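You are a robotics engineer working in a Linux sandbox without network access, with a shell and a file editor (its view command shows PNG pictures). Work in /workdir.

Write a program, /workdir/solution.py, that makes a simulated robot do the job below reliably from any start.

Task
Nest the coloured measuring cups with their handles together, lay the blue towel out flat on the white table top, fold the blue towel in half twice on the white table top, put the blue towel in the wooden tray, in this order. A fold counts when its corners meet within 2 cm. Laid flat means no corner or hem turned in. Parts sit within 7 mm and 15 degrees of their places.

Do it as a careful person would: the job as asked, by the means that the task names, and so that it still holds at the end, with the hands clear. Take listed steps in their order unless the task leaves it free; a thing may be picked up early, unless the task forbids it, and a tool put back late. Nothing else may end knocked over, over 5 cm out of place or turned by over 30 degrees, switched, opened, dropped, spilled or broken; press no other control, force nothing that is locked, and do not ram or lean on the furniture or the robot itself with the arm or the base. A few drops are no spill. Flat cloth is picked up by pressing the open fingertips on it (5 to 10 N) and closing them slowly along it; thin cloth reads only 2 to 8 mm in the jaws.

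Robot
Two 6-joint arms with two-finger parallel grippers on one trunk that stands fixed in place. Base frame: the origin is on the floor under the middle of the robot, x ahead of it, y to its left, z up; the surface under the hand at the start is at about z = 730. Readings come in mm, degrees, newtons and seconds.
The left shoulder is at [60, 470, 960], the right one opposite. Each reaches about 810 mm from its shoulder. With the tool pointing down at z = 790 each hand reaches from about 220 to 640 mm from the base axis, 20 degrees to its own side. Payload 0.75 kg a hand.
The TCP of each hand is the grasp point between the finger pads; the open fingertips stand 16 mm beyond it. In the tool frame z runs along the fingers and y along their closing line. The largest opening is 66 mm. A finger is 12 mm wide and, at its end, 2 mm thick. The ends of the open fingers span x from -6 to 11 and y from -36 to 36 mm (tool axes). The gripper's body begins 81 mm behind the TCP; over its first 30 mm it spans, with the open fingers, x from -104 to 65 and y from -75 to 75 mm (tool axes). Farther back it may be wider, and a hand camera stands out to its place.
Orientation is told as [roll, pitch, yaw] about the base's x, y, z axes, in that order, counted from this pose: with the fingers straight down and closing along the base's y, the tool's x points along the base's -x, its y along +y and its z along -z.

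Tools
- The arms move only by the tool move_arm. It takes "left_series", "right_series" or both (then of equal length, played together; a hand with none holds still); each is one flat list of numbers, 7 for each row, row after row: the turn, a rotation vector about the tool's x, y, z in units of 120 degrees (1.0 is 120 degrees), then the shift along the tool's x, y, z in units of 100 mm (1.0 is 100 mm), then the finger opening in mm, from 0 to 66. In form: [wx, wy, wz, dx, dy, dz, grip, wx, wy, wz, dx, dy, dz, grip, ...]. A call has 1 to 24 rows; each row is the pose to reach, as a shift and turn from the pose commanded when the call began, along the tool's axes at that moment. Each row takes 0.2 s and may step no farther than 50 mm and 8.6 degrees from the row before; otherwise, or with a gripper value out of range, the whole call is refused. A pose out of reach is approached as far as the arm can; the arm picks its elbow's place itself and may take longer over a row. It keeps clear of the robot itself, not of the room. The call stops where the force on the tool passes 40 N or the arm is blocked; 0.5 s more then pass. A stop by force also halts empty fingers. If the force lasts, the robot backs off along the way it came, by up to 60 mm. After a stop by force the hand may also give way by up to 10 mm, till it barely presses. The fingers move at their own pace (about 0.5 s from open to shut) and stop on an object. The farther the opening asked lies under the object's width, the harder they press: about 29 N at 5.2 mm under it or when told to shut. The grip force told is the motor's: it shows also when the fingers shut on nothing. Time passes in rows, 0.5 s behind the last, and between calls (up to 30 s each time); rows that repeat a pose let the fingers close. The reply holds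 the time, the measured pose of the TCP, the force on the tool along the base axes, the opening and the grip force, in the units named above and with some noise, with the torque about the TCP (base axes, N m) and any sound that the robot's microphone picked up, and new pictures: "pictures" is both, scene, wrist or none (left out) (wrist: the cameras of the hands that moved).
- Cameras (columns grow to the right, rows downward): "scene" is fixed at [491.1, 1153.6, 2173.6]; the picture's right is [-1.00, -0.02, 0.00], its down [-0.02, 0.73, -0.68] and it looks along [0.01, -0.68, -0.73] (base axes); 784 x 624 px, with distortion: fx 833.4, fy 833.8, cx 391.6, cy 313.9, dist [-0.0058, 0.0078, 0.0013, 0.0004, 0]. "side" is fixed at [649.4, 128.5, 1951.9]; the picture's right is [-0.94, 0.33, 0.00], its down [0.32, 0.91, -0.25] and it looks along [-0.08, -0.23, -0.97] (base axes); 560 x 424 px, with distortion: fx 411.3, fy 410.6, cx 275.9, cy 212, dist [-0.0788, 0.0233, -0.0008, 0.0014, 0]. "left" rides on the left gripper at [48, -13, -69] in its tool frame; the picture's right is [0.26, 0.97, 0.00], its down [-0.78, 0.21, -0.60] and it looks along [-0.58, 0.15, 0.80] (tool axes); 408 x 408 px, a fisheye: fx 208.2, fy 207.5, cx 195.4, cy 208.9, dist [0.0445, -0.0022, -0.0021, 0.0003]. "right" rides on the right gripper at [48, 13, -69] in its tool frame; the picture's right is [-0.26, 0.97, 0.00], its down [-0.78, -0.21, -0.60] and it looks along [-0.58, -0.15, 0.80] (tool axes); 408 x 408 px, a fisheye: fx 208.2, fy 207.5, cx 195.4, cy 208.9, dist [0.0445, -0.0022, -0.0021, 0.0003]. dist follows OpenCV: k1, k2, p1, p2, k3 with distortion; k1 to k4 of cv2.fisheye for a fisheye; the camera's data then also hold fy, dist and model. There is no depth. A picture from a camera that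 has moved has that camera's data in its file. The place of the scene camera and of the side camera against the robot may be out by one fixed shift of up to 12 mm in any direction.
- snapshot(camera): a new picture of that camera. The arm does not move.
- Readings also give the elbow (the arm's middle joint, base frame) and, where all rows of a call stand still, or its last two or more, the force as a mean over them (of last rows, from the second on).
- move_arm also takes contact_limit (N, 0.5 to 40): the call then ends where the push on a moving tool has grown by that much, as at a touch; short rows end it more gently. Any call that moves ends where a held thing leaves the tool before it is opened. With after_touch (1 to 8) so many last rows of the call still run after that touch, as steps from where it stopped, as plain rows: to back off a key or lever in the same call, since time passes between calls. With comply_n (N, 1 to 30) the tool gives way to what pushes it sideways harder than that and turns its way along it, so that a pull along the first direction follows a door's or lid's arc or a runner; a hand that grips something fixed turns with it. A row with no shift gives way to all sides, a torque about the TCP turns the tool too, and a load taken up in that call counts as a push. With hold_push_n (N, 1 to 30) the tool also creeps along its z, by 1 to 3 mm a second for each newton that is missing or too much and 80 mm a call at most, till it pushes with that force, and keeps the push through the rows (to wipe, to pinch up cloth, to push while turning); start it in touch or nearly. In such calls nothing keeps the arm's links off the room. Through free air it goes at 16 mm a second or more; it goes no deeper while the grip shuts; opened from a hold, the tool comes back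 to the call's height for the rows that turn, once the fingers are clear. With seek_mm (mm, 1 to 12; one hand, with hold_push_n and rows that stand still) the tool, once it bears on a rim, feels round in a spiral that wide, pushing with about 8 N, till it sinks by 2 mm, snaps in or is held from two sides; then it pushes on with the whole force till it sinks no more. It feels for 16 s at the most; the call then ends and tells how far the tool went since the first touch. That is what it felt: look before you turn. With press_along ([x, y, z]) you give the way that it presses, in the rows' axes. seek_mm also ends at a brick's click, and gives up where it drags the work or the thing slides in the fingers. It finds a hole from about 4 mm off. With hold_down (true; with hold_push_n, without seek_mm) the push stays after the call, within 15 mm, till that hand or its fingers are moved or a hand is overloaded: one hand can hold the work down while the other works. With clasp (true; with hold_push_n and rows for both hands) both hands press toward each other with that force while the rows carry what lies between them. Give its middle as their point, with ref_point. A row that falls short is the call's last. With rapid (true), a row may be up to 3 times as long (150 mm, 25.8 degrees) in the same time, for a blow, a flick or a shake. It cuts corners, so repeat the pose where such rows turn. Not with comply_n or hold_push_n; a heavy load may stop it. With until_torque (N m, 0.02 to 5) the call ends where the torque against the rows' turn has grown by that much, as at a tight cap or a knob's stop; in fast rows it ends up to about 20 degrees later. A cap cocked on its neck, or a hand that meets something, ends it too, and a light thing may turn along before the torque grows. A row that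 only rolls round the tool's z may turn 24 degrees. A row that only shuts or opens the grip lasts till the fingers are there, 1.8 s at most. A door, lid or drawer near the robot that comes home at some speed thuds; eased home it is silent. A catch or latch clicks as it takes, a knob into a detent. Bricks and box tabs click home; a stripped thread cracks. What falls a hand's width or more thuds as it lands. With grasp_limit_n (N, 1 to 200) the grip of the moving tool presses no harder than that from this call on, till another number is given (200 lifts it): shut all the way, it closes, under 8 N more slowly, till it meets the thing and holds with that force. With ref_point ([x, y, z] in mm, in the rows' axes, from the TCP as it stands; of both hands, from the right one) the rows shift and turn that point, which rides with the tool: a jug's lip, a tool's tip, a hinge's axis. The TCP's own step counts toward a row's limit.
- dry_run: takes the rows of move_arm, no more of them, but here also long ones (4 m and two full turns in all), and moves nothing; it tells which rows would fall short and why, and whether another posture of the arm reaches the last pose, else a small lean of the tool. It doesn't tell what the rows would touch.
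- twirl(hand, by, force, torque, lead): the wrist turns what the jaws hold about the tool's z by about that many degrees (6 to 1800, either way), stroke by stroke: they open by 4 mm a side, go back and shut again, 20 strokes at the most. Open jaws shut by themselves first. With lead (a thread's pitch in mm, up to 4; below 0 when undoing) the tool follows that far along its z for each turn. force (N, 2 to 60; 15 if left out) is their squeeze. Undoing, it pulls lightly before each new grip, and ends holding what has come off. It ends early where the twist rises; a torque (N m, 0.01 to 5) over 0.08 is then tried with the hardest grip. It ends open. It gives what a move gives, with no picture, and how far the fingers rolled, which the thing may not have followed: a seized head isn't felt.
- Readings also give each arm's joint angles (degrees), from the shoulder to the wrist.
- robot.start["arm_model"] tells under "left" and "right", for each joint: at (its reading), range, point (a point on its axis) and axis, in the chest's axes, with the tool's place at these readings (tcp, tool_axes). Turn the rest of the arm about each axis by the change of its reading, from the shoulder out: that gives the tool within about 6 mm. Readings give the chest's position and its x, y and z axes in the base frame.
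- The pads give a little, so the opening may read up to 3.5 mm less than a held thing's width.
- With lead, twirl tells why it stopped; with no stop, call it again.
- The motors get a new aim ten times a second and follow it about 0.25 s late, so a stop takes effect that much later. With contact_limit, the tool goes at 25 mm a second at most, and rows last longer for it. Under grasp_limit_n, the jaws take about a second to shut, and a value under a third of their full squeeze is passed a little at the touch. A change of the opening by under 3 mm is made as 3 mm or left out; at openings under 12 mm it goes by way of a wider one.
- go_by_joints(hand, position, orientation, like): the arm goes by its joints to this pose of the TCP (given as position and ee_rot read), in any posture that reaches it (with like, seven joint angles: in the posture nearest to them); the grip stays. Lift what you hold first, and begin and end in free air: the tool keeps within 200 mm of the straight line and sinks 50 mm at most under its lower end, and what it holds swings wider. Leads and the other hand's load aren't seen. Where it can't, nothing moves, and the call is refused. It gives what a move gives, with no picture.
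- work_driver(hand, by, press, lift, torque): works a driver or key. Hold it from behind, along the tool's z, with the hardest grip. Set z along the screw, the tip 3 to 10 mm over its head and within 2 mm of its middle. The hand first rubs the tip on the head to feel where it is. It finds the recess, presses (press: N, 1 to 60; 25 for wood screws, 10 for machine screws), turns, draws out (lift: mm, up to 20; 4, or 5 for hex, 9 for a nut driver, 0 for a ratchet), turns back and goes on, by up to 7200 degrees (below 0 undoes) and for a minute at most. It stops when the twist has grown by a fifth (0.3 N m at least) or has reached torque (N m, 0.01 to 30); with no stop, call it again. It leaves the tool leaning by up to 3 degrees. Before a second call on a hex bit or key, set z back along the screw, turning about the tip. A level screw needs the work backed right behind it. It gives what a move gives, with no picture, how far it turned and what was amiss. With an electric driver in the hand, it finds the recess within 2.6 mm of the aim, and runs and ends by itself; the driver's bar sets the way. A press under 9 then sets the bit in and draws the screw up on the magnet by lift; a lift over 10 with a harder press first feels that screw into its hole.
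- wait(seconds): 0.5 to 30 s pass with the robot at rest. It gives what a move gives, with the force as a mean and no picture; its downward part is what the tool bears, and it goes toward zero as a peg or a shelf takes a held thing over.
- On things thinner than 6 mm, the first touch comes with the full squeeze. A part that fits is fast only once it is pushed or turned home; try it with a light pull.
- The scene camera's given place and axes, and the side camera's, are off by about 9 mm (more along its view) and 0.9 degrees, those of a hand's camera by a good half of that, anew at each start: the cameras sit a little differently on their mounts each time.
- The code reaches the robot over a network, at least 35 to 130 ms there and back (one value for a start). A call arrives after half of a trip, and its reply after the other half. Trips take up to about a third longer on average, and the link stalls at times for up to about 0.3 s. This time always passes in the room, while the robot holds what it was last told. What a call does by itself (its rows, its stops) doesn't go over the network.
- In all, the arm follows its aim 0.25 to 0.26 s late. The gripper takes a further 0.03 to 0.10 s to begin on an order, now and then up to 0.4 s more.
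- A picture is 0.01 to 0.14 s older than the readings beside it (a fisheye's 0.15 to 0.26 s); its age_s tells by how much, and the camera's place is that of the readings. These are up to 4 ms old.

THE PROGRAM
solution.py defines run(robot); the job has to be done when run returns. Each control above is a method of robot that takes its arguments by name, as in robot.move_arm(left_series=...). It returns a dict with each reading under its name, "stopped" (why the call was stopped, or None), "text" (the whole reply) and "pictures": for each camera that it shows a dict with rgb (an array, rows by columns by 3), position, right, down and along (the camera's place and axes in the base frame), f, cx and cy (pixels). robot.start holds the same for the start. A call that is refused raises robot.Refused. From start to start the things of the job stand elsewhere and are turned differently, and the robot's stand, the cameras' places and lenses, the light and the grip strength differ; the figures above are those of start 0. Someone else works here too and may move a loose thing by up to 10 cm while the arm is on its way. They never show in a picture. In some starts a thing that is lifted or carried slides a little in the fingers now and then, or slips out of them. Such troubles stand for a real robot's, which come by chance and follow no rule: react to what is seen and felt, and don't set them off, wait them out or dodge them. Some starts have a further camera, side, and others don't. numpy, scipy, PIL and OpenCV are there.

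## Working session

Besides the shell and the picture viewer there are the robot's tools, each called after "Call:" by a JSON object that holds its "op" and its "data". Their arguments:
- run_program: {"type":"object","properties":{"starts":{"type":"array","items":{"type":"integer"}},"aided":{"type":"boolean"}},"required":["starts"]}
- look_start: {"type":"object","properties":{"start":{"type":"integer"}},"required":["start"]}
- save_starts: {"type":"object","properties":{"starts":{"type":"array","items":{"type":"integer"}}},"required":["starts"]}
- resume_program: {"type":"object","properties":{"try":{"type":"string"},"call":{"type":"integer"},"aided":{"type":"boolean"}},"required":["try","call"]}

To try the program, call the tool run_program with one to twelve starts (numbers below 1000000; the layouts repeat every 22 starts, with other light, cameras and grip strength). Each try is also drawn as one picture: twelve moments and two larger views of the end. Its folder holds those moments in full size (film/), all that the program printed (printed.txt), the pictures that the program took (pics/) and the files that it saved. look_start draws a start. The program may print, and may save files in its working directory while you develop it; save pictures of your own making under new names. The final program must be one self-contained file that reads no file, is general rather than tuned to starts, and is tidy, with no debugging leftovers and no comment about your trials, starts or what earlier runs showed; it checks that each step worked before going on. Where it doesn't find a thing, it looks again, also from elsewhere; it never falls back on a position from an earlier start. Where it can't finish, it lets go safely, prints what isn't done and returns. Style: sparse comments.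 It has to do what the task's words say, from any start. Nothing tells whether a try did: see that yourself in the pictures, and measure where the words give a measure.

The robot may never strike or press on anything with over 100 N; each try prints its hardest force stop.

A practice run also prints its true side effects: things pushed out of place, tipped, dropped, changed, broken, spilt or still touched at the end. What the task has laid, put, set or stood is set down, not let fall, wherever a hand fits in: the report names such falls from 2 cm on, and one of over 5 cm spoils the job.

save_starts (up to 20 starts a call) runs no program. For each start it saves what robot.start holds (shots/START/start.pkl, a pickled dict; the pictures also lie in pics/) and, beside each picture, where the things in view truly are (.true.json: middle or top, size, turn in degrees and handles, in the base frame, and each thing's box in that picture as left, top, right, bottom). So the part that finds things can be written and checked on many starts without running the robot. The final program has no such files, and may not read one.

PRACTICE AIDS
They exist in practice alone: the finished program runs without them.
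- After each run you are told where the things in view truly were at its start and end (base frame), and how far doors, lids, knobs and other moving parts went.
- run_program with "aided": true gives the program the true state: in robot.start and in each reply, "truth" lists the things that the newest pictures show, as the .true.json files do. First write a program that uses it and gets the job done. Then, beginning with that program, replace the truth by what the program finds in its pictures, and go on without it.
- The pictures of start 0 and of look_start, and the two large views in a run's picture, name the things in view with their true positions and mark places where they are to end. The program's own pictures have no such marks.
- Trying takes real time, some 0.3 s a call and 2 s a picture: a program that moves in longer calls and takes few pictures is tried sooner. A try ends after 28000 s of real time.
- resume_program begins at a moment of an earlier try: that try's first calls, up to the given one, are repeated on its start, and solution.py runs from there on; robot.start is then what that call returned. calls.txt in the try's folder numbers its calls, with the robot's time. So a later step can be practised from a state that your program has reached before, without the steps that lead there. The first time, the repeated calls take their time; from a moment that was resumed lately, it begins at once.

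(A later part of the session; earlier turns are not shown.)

```bash
cd /workdir && wc -l src/*.py dev/*.py && cat src/p1_geom.py src/p2_arm.py
```

```text
   152 src/p1_geom.py
   263 src/p2_arm.py
   349 src/p3_sight.py
   413 src/p4_cups.py
   219 src/p5_cloth.py
   132 src/p6_hands.py
   539 src/p7_towel.py
    25 src/p9_run.py
    30 dev/base0.py
    38 dev/cam0.py
    87 dev/cup0.py
   114 dev/devlib.py
    59 dev/e1.py
    18 dev/e10.py
    14 dev/e11.py
    23 dev/e12.py
    17 dev/e13.py
    19 dev/e14.py
    26 dev/e15.py
    18 dev/e16.py
    17 dev/e17.py
    17 dev/e18.py
    21 dev/e19.py
    54 dev/e2.py
    80 dev/e3.py
    26 dev/e4.py
    13 dev/e5.py
    18 dev/e6.py
    19 dev/e7.py
    16 dev/e8.py
    13 dev/e9.py
    80 dev/exp_base.py
     9 dev/full.py
    39 dev/g1.py
    17 dev/k1.py
    28 dev/kin0.py
  2092 dev/lib.py
    16 dev/mont.py
   189 dev/oldlib.py
     1 dev/styles.py
    33 dev/x1.py
    24 dev/x2.py
   138 dev/ybase.py
   188 dev/ybase_old.py
  5703 total
"""Nest the measuring cups, spread the towel, fold it twice and put it in the tray.

Lengths are in mm, angles in degrees, poses are 4x4 matrices in the base frame.
"""
import itertools
import math
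import re

import cv2
import numpy as np
from scipy.ndimage import binary_fill_holes, maximum_filter1d
from scipy.spatial.transform import Rotation

TABLE = 730.0
UP = np.array([0.0, 0.0, 1.0])
DOWN = np.diag([-1.0, 1.0, -1.0])
TIP = 14.5
OPEN = 66.0


class Trouble(Exception):
    """A step did not work out."""


# ---------------------------------------------------------------- geometry

def pose(p=(0, 0, 0), R=None):
    T = np.eye(4)
    T[:3, 3] = p
    if R is not None:
        T[:3, :3] = R
    return T


def turn(vector):
    return cv2.Rodrigues(np.radians(np.asarray(vector, float)))[0]


def turn_of(R):
    return Rotation.from_matrix(R).as_rotvec(degrees=True)


def nudge(x):
    return pose(x[:3], turn(x[3:]))


def inv(T):
    return pose(-T[:3, :3].T @ T[:3, 3], T[:3, :3].T)


def carry(T, points):
    return np.asarray(points, float) @ T[:3, :3].T + T[:3, 3]


def shifted(T, by):
    return pose(by) @ T


def blend(A, B, s):
    R = A[:3, :3] @ turn(s * turn_of(A[:3, :3].T @ B[:3, :3]))
    return pose(A[:3, 3] + s * (B[:3, 3] - A[:3, 3]), R)


def gap(A, B):
    return norm(A[:3, 3] - B[:3, 3]), norm(turn_of(A[:3, :3].T @ B[:3, :3]))


def norm(v):
    return np.linalg.norm(v, axis=-1)


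def unit(v):
    v = np.asarray(v, float)
    return v / (norm(v)[..., None] + 1e-12)


def heading(angle):
    return np.array([math.cos(math.radians(angle)), math.sin(math.radians(angle)), 0.0])


def bearing(v):
    return math.degrees(math.atan2(v[1], v[0]))


def wrap(angle):
    return (angle + 180) % 360 - 180


def at(xy, z):
    return np.array([xy[0], xy[1], z], float)


def hand_pose(p, yaw, lean=0.0, toward=None):
    """Fingers down, camera looking toward yaw; the fingertips lean toward the given bearing."""
    axis = heading((yaw if toward is None else toward) - 90)
    return pose(p, turn(axis * lean) @ turn(UP * yaw) @ DOWN)


def sample(image, uv):
    uv = np.asarray(uv, np.float32)
    return cv2.remap(image, uv[..., 0], uv[..., 1], cv2.INTER_LINEAR)


class View:
    """A picture with its lens and the pose of its camera."""

    def __init__(self, picture):
        self.rgb = np.asarray(picture["rgb"])
        axes = np.array([picture["right"], picture["down"], picture["along"]], float).T
        self.pose = pose(picture["position"], Rotation.from_matrix(axes).as_matrix())
        self.focal = np.array([picture["f"], picture.get("fy", picture["f"])])
        self.centre = np.array([picture["cx"], picture["cy"]])
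        self.dist = np.array(picture.get("dist", [0] * 5), float)
        self.fisheye = picture.get("model") == "fisheye"

    def pixels(self, X):
        """Pixels of points given in the camera's frame."""
        k = self.dist
        if self.fisheye:
            r = np.hypot(X[..., 0], X[..., 1]) + 1e-9
            t = np.minimum(np.arctan2(r, X[..., 2]), 1.6)
            t2 = t * t
            xy = X[..., :2] * (t * (1 + t2 * (k[0] + t2 * (k[1] + t2 * (k[2] + t2 * k[3])))) / r)[..., None]
        else:
            z = np.maximum(X[..., 2], 1e-3)
            x, y = X[..., 0] / z, X[..., 1] / z
            r2 = np.minimum(x * x + y * y, 1.5)
            g = 1 + r2 * (k[0] + r2 * (k[1] + r2 * k[4]))
            xy = np.stack([x * g + 2 * k[2] * x * y + k[3] * (r2 + 2 * x * x),
                           y * g + 2 * k[3] * x * y + k[2] * (r2 + 2 * y * y)], -1)
        return xy * self.focal + self.centre

    def project(self, points):
        return self.pixels(carry(inv(self.pose), points))

    def rays(self, uv):
        xy = (np.asarray(uv, float).reshape(-1, 2) - self.centre) / self.focal
        if self.fisheye:
            k, seen = self.dist, norm(xy) + 1e-9
            t = seen
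            for _ in range(8):
                t = seen / (1 + t**2 * (k[0] + t**2 * (k[1] + t**2 * (k[2] + t**2 * k[3]))))
            d = np.c_[xy * (np.sin(t) / seen)[:, None], np.cos(t)]
        else:
            xy = cv2.undistortPoints(xy[:, None], np.eye(3), self.dist)[:, 0]
            d = unit(np.c_[xy, np.ones(len(xy))])
        return d @ self.pose[:3, :3].T

    def on_plane(self, uv, z):
        d, eye = self.rays(uv), self.pose[:3, 3]
        return eye + d * ((z - eye[2]) / np.minimum(d[:, 2], -1e-3))[:, None]


# ---------------------------------------------------------------- arms

JOINTS = [0, 1, 3, 4, 5, 6]
STIFFNESS = np.array([3700.0, 3700.0, 4500.0, 2000.0, 2000.0, 1000.0])  # N mm per degree
STAND_FRONT, STAND_TOP = 187.0, 855.0


def finger_points(opening, side):
    """Points on the edges of one finger, in the tool's frame."""
    s = np.linspace(0, 1, 12)[:, None, None]
    tip = np.array([[-6, 0, 15], [11, 0, 15], [-6, 3, 15], [11, 3, 15]])
    root = np.array([[-22, 0, -62], [22, 0, -62], [-22, 44, -62], [22, 44, -62]])
    return (tip + s * (root - tip) + [0, opening / 2, 0]).reshape(-1, 3) * [1, side, 1]


HAND = np.vstack([finger_points(50, -1), finger_points(50, 1),
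                  [[x, y, -58] for x in (35, 68) for y in (-32, 0, 32)],
                  [[x, side * y, -81] for x, y in ((-104, 10), (-60, 45), (0, 75), (35, 55), (65, 10)) for side in (-1, 1)],
                  [[-104, 0, -125]],
                  [50 * heading(angle) + UP * z for angle in range(0, 360, 45) for z in (-130, -200)]])


def clearance(T):
    """How far the hand, in one pose or each of many, stays from the robot's stand."""
    x, z = (T[..., k, :3] @ HAND.T + T[..., k, 3:] for k in (0, 2))
    return np.where(z < STAND_TOP, x - STAND_FRONT, 999).min(-1)


class Arm:
    """Kinematics of one arm. errors holds those of its joint readings, camera mount and base, six each."""

    def __init__(self, name, start):
        model, chest = start["arm_model"][name], np.array(start["chest position"], float).round()
        self.name = name
        self.zero = np.array(model["at"])[JOINTS]
        self.points = np.array(model["point"])[JOINTS] + chest
        self.axes = unit(np.array(model["axis"])[JOINTS])
        self.limits = np.array(model["range"])[JOINTS]
        self.home = pose(model["tcp"] + chest, Rotation.from_matrix(np.array(model["tool_axes"]).T).as_matrix())
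        self.shoulder = self.points[1]
        self.errors = np.zeros(18)
        self.blur = 0.0
        self.read(start)
        self.mount = inv(self.forward(self.q)) @ View(start["pictures"][name]).pose
        self.goal = self.q.copy()
        self.aim = None
        self.way = np.zeros(6)
        self.offset = np.zeros(3)
        self.grip = OPEN

    def forward(self, q, jacobian=False):
        R, t, axes, points = np.eye(3), np.zeros(3), [], []
        for axis, point, angle in zip(self.axes, self.points, q - self.zero):
            axes.append(R @ axis)
            points.append(R @ point + t)
            R = R @ turn(axis * angle)
            t = points[-1] - R @ point
        T = pose(t, R) @ self.home
        if not jacobian:
            return T
        axes = np.array(axes)
        return T, np.vstack([np.radians(np.cross(axes, T[:3, 3] - points).T), axes.T])

    def miss(self, q, target):
        T, J = self.forward(q, True)
        return np.r_[target[:3, 3] - T[:3, 3], turn_of(target[:3, :3] @ T[:3, :3].T)], J

    def solve(self, target, q=None):
        """Joint readings at which the tool truly has this pose; None if out of reach."""
        q = (self.goal if q is None else q) + self.errors[:6]
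        target = inv(self.base(self.errors)) @ shifted(target, self.offset)
        for _ in range(40):
            e, J = self.miss(q, target)
            if np.abs(e).max() < 0.01:
                q = q - self.errors[:6]
                return q if self.room(q) > 0 else None
            step = np.linalg.solve(J.T @ J + 1e-3 * np.eye(6), J.T @ e)
            q = q + step * min(1, 15 / np.abs(step).max())
        return None

    def seed(self, target):
        """Joint angles near those of a usual posture for this pose."""
        azimuth = bearing(target[:3, 3] - self.shoulder)
        roll = wrap(bearing(-target[:3, 0]) - azimuth)
        side = np.sign(self.axes[0, 2])
        return np.array([side * azimuth, 30, 80, 0, 70, -side * roll])

    def room(self, q):
        """Least distance to a joint's limit or to the stretched elbow."""
        spare = np.minimum(q - self.limits[:, 0], self.limits[:, 1] - q) - 1
        return min(spare.min(), q[2] + self.errors[2] - 24)

    def read(self, reply):
        told = np.array(reply[self.name + "_joint angles"])[JOINTS]
        R = Rotation.from_euler("xyz", reply[self.name + "_ee_rot"], degrees=True).as_matrix() @ DOWN
        e, J = self.miss(told, pose(reply[self.name + "_position"], R))
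        self.q = told + np.linalg.solve(J.T @ J + 2 * np.eye(6), J.T @ e)
        self.width, self.squeeze = reply[self.name + "_width"], reply[self.name + "_grasp_force"]
        self.force = np.array(reply.get(self.name + "_mean force", reply[self.name + "_ft_force"]))

    def base(self, errors):
        return pose(self.shoulder) @ nudge(errors[12:]) @ pose(-self.shoulder)

    def tool(self, q=None):
        return self.base(self.errors) @ self.forward((self.q if q is None else q) + self.errors[:6])

    def wanted(self):
        return shifted(self.tool(self.goal), -self.offset)

    def trim(self, height=True):
        """Makes up, from now on, for what the tool misses its goal by in free air."""
        error = (self.tool() - self.wanted())[:3, 3]
        self.offset[:2] -= (0.7 * error[:2]).clip(-2.5, 2.5)
        self.offset[2] = (self.offset[2] - height * error[2]).clip(-9, 9)

    def holds(self):
        return self.grip == 0 and self.width > 0.8

    def camera(self, q, errors=None):
        errors = self.errors if errors is None else errors
        return self.base(errors) @ self.forward(q + errors[:6]) @ self.mount @ nudge(errors[6:12])

    def lag(self, q, way):
        """How far each joint stays off its aim when it moves the given way (-1 to 1)."""
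        T = self.forward(q)
        reach = norm((T[:3, 3] - 200 * T[:3, 2] - self.shoulder)[:2])
        rising = np.array([-0.15, 0.35, -0.1, -0.13, -0.25, -0.2])
        falling = np.array([0.15, 0.0052 * reach, 0.85, 0.13, 0.25, 0.2])
        return (rising + falling) / 2 + way * (rising - falling) / 2

    def aims(self, goals, push=0.0):
        """Joint aims that make the soft joints follow these goals, pressing down with push newtons."""
        aims = []
        for q in goals:
            step = q - self.goal
            self.way = np.where(np.abs(step) > 0.02, np.sign(step), self.way)
            self.goal = q
            torque = -push * np.degrees(self.forward(q, True)[1][2])
            aims.append(q - self.lag(q, self.way) + torque / STIFFNESS)
        return aims


class Rig:
    """Moves the arms in the true frame and takes their pictures."""

    def __init__(self, robot):
        self.robot = robot
        self.left, self.right = self.arms = [Arm(name, robot.start) for name in ("left", "right")]
        self.stopped = None

    def note(self, reply):
        for arm in self.arms:
            arm.read(reply)
        self.stopped = reply["stopped"] or ("out of reach" if "out of reach" in reply["text"] else None)

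    def command(self, arm, aim):
        """Goes by the joints; unlike rows, this does not depend on what was commanded before."""
        T = arm.forward(aim)
        angles = Rotation.from_matrix(T[:3, :3] @ DOWN).as_euler("xyz", degrees=True)
        try:
            self.note(self.robot.go_by_joints(hand=arm.name, position=T[:3, 3].tolist(), orientation=angles.tolist(),
                                              like=np.insert(aim, 2, 0).tolist()))
        except self.robot.Refused as refusal:
            self.stopped = str(refusal)
        arm.aim = arm.q.copy() if self.stopped else aim

    def jump(self, arm, q):
        self.command(arm, arm.aims([q])[0])
        self.check_stop([arm])

    def check_stop(self, arms):
        """After a stop the arms are told to stay where they are."""
        reason = self.stopped
        if reason:
            for arm in arms:
                arm.goal, arm.way = arm.q.copy(), np.zeros(6)
                self.command(arm, arm.aims([arm.goal])[0])
            raise Trouble(f"move stopped: {reason}")

    def send(self, aims, grips=None, landed=False, **options):
        """Plays joint aims, given per arm as lists of equal length, with an opening for each.

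        Cloth that buckles between fingers on the table counts as lost now and then; landed plays on through that.
        """
        arms, rows = list(aims), []
        last = {arm: arm.aim for arm in arms}
        for k in range(len(aims[arms[0]])):
            steps = [gap(arm.forward(last[arm]), arm.forward(aims[arm][k])) for arm in arms]
            parts = max(1, *(math.ceil(max(d / 46, a / 8)) for d, a in steps))
            for s in np.arange(1, parts + 1) / parts:
                rows.append({arm: (last[arm] + s * (aims[arm][k] - last[arm]),
                                   grips[arm][k] if grips and arm in grips else arm.grip) for arm in arms})
            last = {arm: aims[arm][k] for arm in arms}
        while rows:
            series, played = {}, 24
            for arm in arms:
                origin, numbers = inv(arm.forward(arm.aim)), []
                for row in rows[:played]:
                    arm.aim, arm.grip = row[arm]
                    T = origin @ arm.forward(arm.aim)
                    numbers += [*turn_of(T[:3, :3]) / 120, *T[:3, 3] / 100, arm.grip]
                series[arm.name + "_series"] = [float(x) for x in numbers]
            self.note(self.robot.move_arm(**series, **options))
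            lost = landed and re.search(r"row (\d+).*left the tool", self.stopped or "")
            if lost:
                played = int(lost[1])
                for arm in arms:
                    self.command(arm, rows[played - 1][arm][0])
            else:
                self.check_stop(arms)
            rows = rows[played:]

    def follow(self, paths, step=35.0, swing=7.0):
        """Takes each arm along straight lines through its list of poses, all arms in step."""
        goals = {arm: [arm.goal] for arm in paths}
        last = {arm: arm.wanted() for arm in paths}
        for targets in zip(*paths.values()):
            targets = dict(zip(paths, targets))
            gaps = [gap(last[arm], T) for arm, T in targets.items()]
            count = max(1, *(math.ceil(max(d / step, a / swing)) for d, a in gaps))
            for arm, T in targets.items():
                for s in np.arange(1, count + 1) / count:
                    q = arm.solve(blend(last[arm], T, s), goals[arm][-1])
                    if q is None:
                        raise Trouble(f"the {arm.name} hand cannot reach {T[:3, 3].round()}")
                    goals[arm].append(q)
            last = targets
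        self.send({arm: arm.aims(qs[1:]) for arm, qs in goals.items()})

    def move(self, arm, *targets, **pace):
        self.follow({arm: targets}, **pace)

    def travel(self, goals):
        """Takes each arm to its joint angles along a straight line in joint space."""
        count = 1
        for arm, q in goals.items():
            arm.offset[:2] = 0
            poses = [arm.forward(arm.goal + s * (q - arm.goal)) for s in np.linspace(0, 1, 9)]
            d, a = np.max([gap(A, B) for A, B in zip(poses, poses[1:])], 0) * 8
            count = max(count, math.ceil(d / 42), math.ceil(a / 7.5))
        shares = np.arange(1, count + 1) / count
        self.send({arm: arm.aims([arm.goal + s * (q - arm.goal) for s in shares]) for arm, q in goals.items()})

    def lower(self, targets, heights, step=4.0):
        """Descends in stages to these heights over the targets; the first stage has to end in free air."""
        for stage, height in enumerate(heights):
            for arm in targets if stage else ():
                arm.trim(height=stage == 1)
            self.follow({arm: [shifted(T, UP * height)] for arm, T in targets.items()}, step=step)

    def fingers(self, arms, opening, step=OPEN):
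        rows = max(1, int(min(abs(arm.grip - opening) for arm in arms) / step))
        grips = {arm: np.linspace(arm.grip, opening, rows + 1)[1:] for arm in arms}
        self.send({arm: [arm.aim] * rows for arm in arms}, grips)

    def look(self, *arms):
        """Pictures from the hands at rest, with their cameras' true poses."""
        self.note(self.robot.wait(seconds=0.5))
        views = [View(self.robot.snapshot(camera=arm.name)["pictures"][arm.name]) for arm in arms]
        for view, arm in zip(views, arms):
            view.arm, view.q, view.opening, view.pose = arm, arm.q.copy(), arm.width, arm.camera(arm.q)
        return [balance(view) for view in views]
```

```bash
cd /workdir && cat src/p6_hands.py
```

```text
# ---------------------------------------------------------------- handling cloth

PINCH = 50.0
NIP = 7.5
PRESS = 5.0


def fingertips(point, yaw, lean=0.0, toward=None):
    """The tool's pose that has the ends of its fingers at point."""
    return hand_pose(point + UP * 6 * abs(math.sin(math.radians(lean))), yaw, lean, toward) @ pose((-PAD, 0, -TIP))


def tip_of(T):
    return carry(T, (PAD, 0, TIP))


def yaw_at(arm, T):
    """The hand's yaw, counted the way its wrist has turned to it."""
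    azimuth = bearing(T[:3, 3] - arm.shoulder)
    return azimuth + wrap(bearing(T[:3, 1]) - 90 - azimuth)


def tilted(T, angle, toward):
    """Turns the tool about its fingertips so that they point more toward the given bearing."""
    return pose(tip_of(T), turn(angle * heading(toward - 90))) @ pose(-tip_of(T)) @ T


def outstretched(arm, T):
    """Leans the tool away from the shoulder as far as the reach demands."""
    toward = bearing(tip_of(T) - arm.shoulder)
    for angle in range(max(0, int(tip_of(T)[2] - arm.shoulder[2]) // 6), 112, 2):
        if strain(arm, tilted(T, angle, toward)) < 563:
            break
    return tilted(T, angle, toward)


def rolled(arm, T, toward):
    """Like outstretched, but as far as possible by tilting toward the given bearing alone."""
    options = [tilted(T, angle, toward) for angle in range(0, 60, 2)]
    return outstretched(arm, min(options, key=lambda option: max(562, strain(arm, option))))


def scooping(pin, inward, opening, most=20):
    """One fingertip on the folded towel at pin, the other on the table outside its edge."""
    opening = max(opening, 6)
    roll = min(most, math.degrees(math.asin(min(1, 6 / opening))))
    between = -math.cos(math.radians(roll)) * heading(inward) + math.sin(math.radians(roll)) * UP
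    return tilted(fingertips(pin + between * opening / 2, inward - 90), roll, inward)


def stroke(rig, paths, openings, push):
    """Presses the fingertips down while they slide through the poses and the openings."""
    aims, grips, closing = {}, {}, openings[-1] < openings[0]
    for arm, path in paths.items():
        goals = [arm.goal]
        for T in path:
            goals.append(arm.solve(T, goals[-1]))
            if goals[-1] is None:
                raise Trouble(f"the {arm.name} hand cannot reach {T[:3, 3].round()}")
        aims[arm] = arm.aims(goals[:1], push / 2) + arm.aims(goals[:1] * 2 + goals[1:], push)
        grips[arm] = np.r_[[arm.grip] * 3, openings]
    rig.send(aims, grips, landed=True, grasp_limit_n=200 if closing else NIP)


def nip(rig, arms):
    """Shuts the fingers on a ridge of cloth, gently so as not to snarl it; a thick one needs more."""
    for force in (NIP, 16):
        if arms:
            rig.send({arm: [arm.aim] * 3 for arm in arms}, {arm: [0] * 3 for arm in arms}, landed=True, grasp_limit_n=force)
        arms = [arm for arm in arms if arm.width > 6.5]


def steps(start, end):
    """Openings from start to end, in steps that the gripper makes properly."""
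    return np.linspace(start, end, int(abs(end - start) / 4.9) + 1)[1:]


def rub(rig, arms, opening, push=PRESS, slide=0 * UP):
    """Opens or shuts the fingers along the cloth while the hands slide by the given amount."""
    openings = steps(arms[0].grip, opening)
    shares = np.arange(1, len(openings) + 1) / len(openings)
    stroke(rig, {arm: [shifted(arm.wanted(), slide * s) for s in shares] for arm in arms}, openings, push)


def hover(rig, poses, opening):
    for arm in poses:
        arm.grip = opening
    bring(rig, {arm: shifted(T, UP * 80) for arm, T in poses.items()})
    rig.follow({arm: [shifted(T, UP * h) for h in (55, 38)] for arm, T in poses.items()})


def alight(rig, poses):
    """Comes down from hovering until the fingertips just touch."""
    rig.lower(poses, [20, 10, 2], step=4.6)


def bring(rig, poses):
    goals = {arm: reach_for(arm, T) for arm, T in poses.items()}
    if any(q is None for q in goals.values()):
        raise Trouble("a place is out of reach")
    rig.travel(goals)


def rise(rig, arms, height=70.0):
    rig.follow({arm: [shifted(arm.wanted(), UP * h) for h in (8, 25, height)] for arm in arms})


def sweep(rig, stations, step=20.0):
    """Takes the hands through a list of stations, each a pose per arm, and checks that they still hold."""
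    rig.follow({arm: [station[arm] for station in stations] for arm in stations[0]}, step=step)
    if not all(arm.holds() for arm in stations[0]):
        raise Trouble("the towel slipped")


def tauten(rig, pair, width, limit, step):
    """Draws the hands apart until the cloth holds them back. pair gives their poses for a width."""
    while True:
        sweep(rig, [pair(width)], 30)
        span = norm(tip_of(rig.left.tool()) - tip_of(rig.right.tool()))
        print('      span', round(width), round(width - span, 1), rig.left.force[1], rig.right.force[1])  # DEBUG
        if width - span > 8 or width >= limit:
            return min(width, span + 5)
        width = min(width + step, limit)


def draping(hang, run):
    """Distances and heights along which hanging cloth is laid so that its lower end trails all the time."""
    heights = np.array([1.13, 1.03, 0.97, 0.915, 0.75, 0.5, 0.26, 0.1]) * hang
    trailing = np.array([0, 0, 0.12, 0.2, 0.445, 0.725, 0.91, 0.98]) * hang
    return list(zip(trailing + np.array([0, 0.2, 0.4, 0.6, 0.7, 0.8, 0.9, 0.95]) * (run - hang), heights))
```

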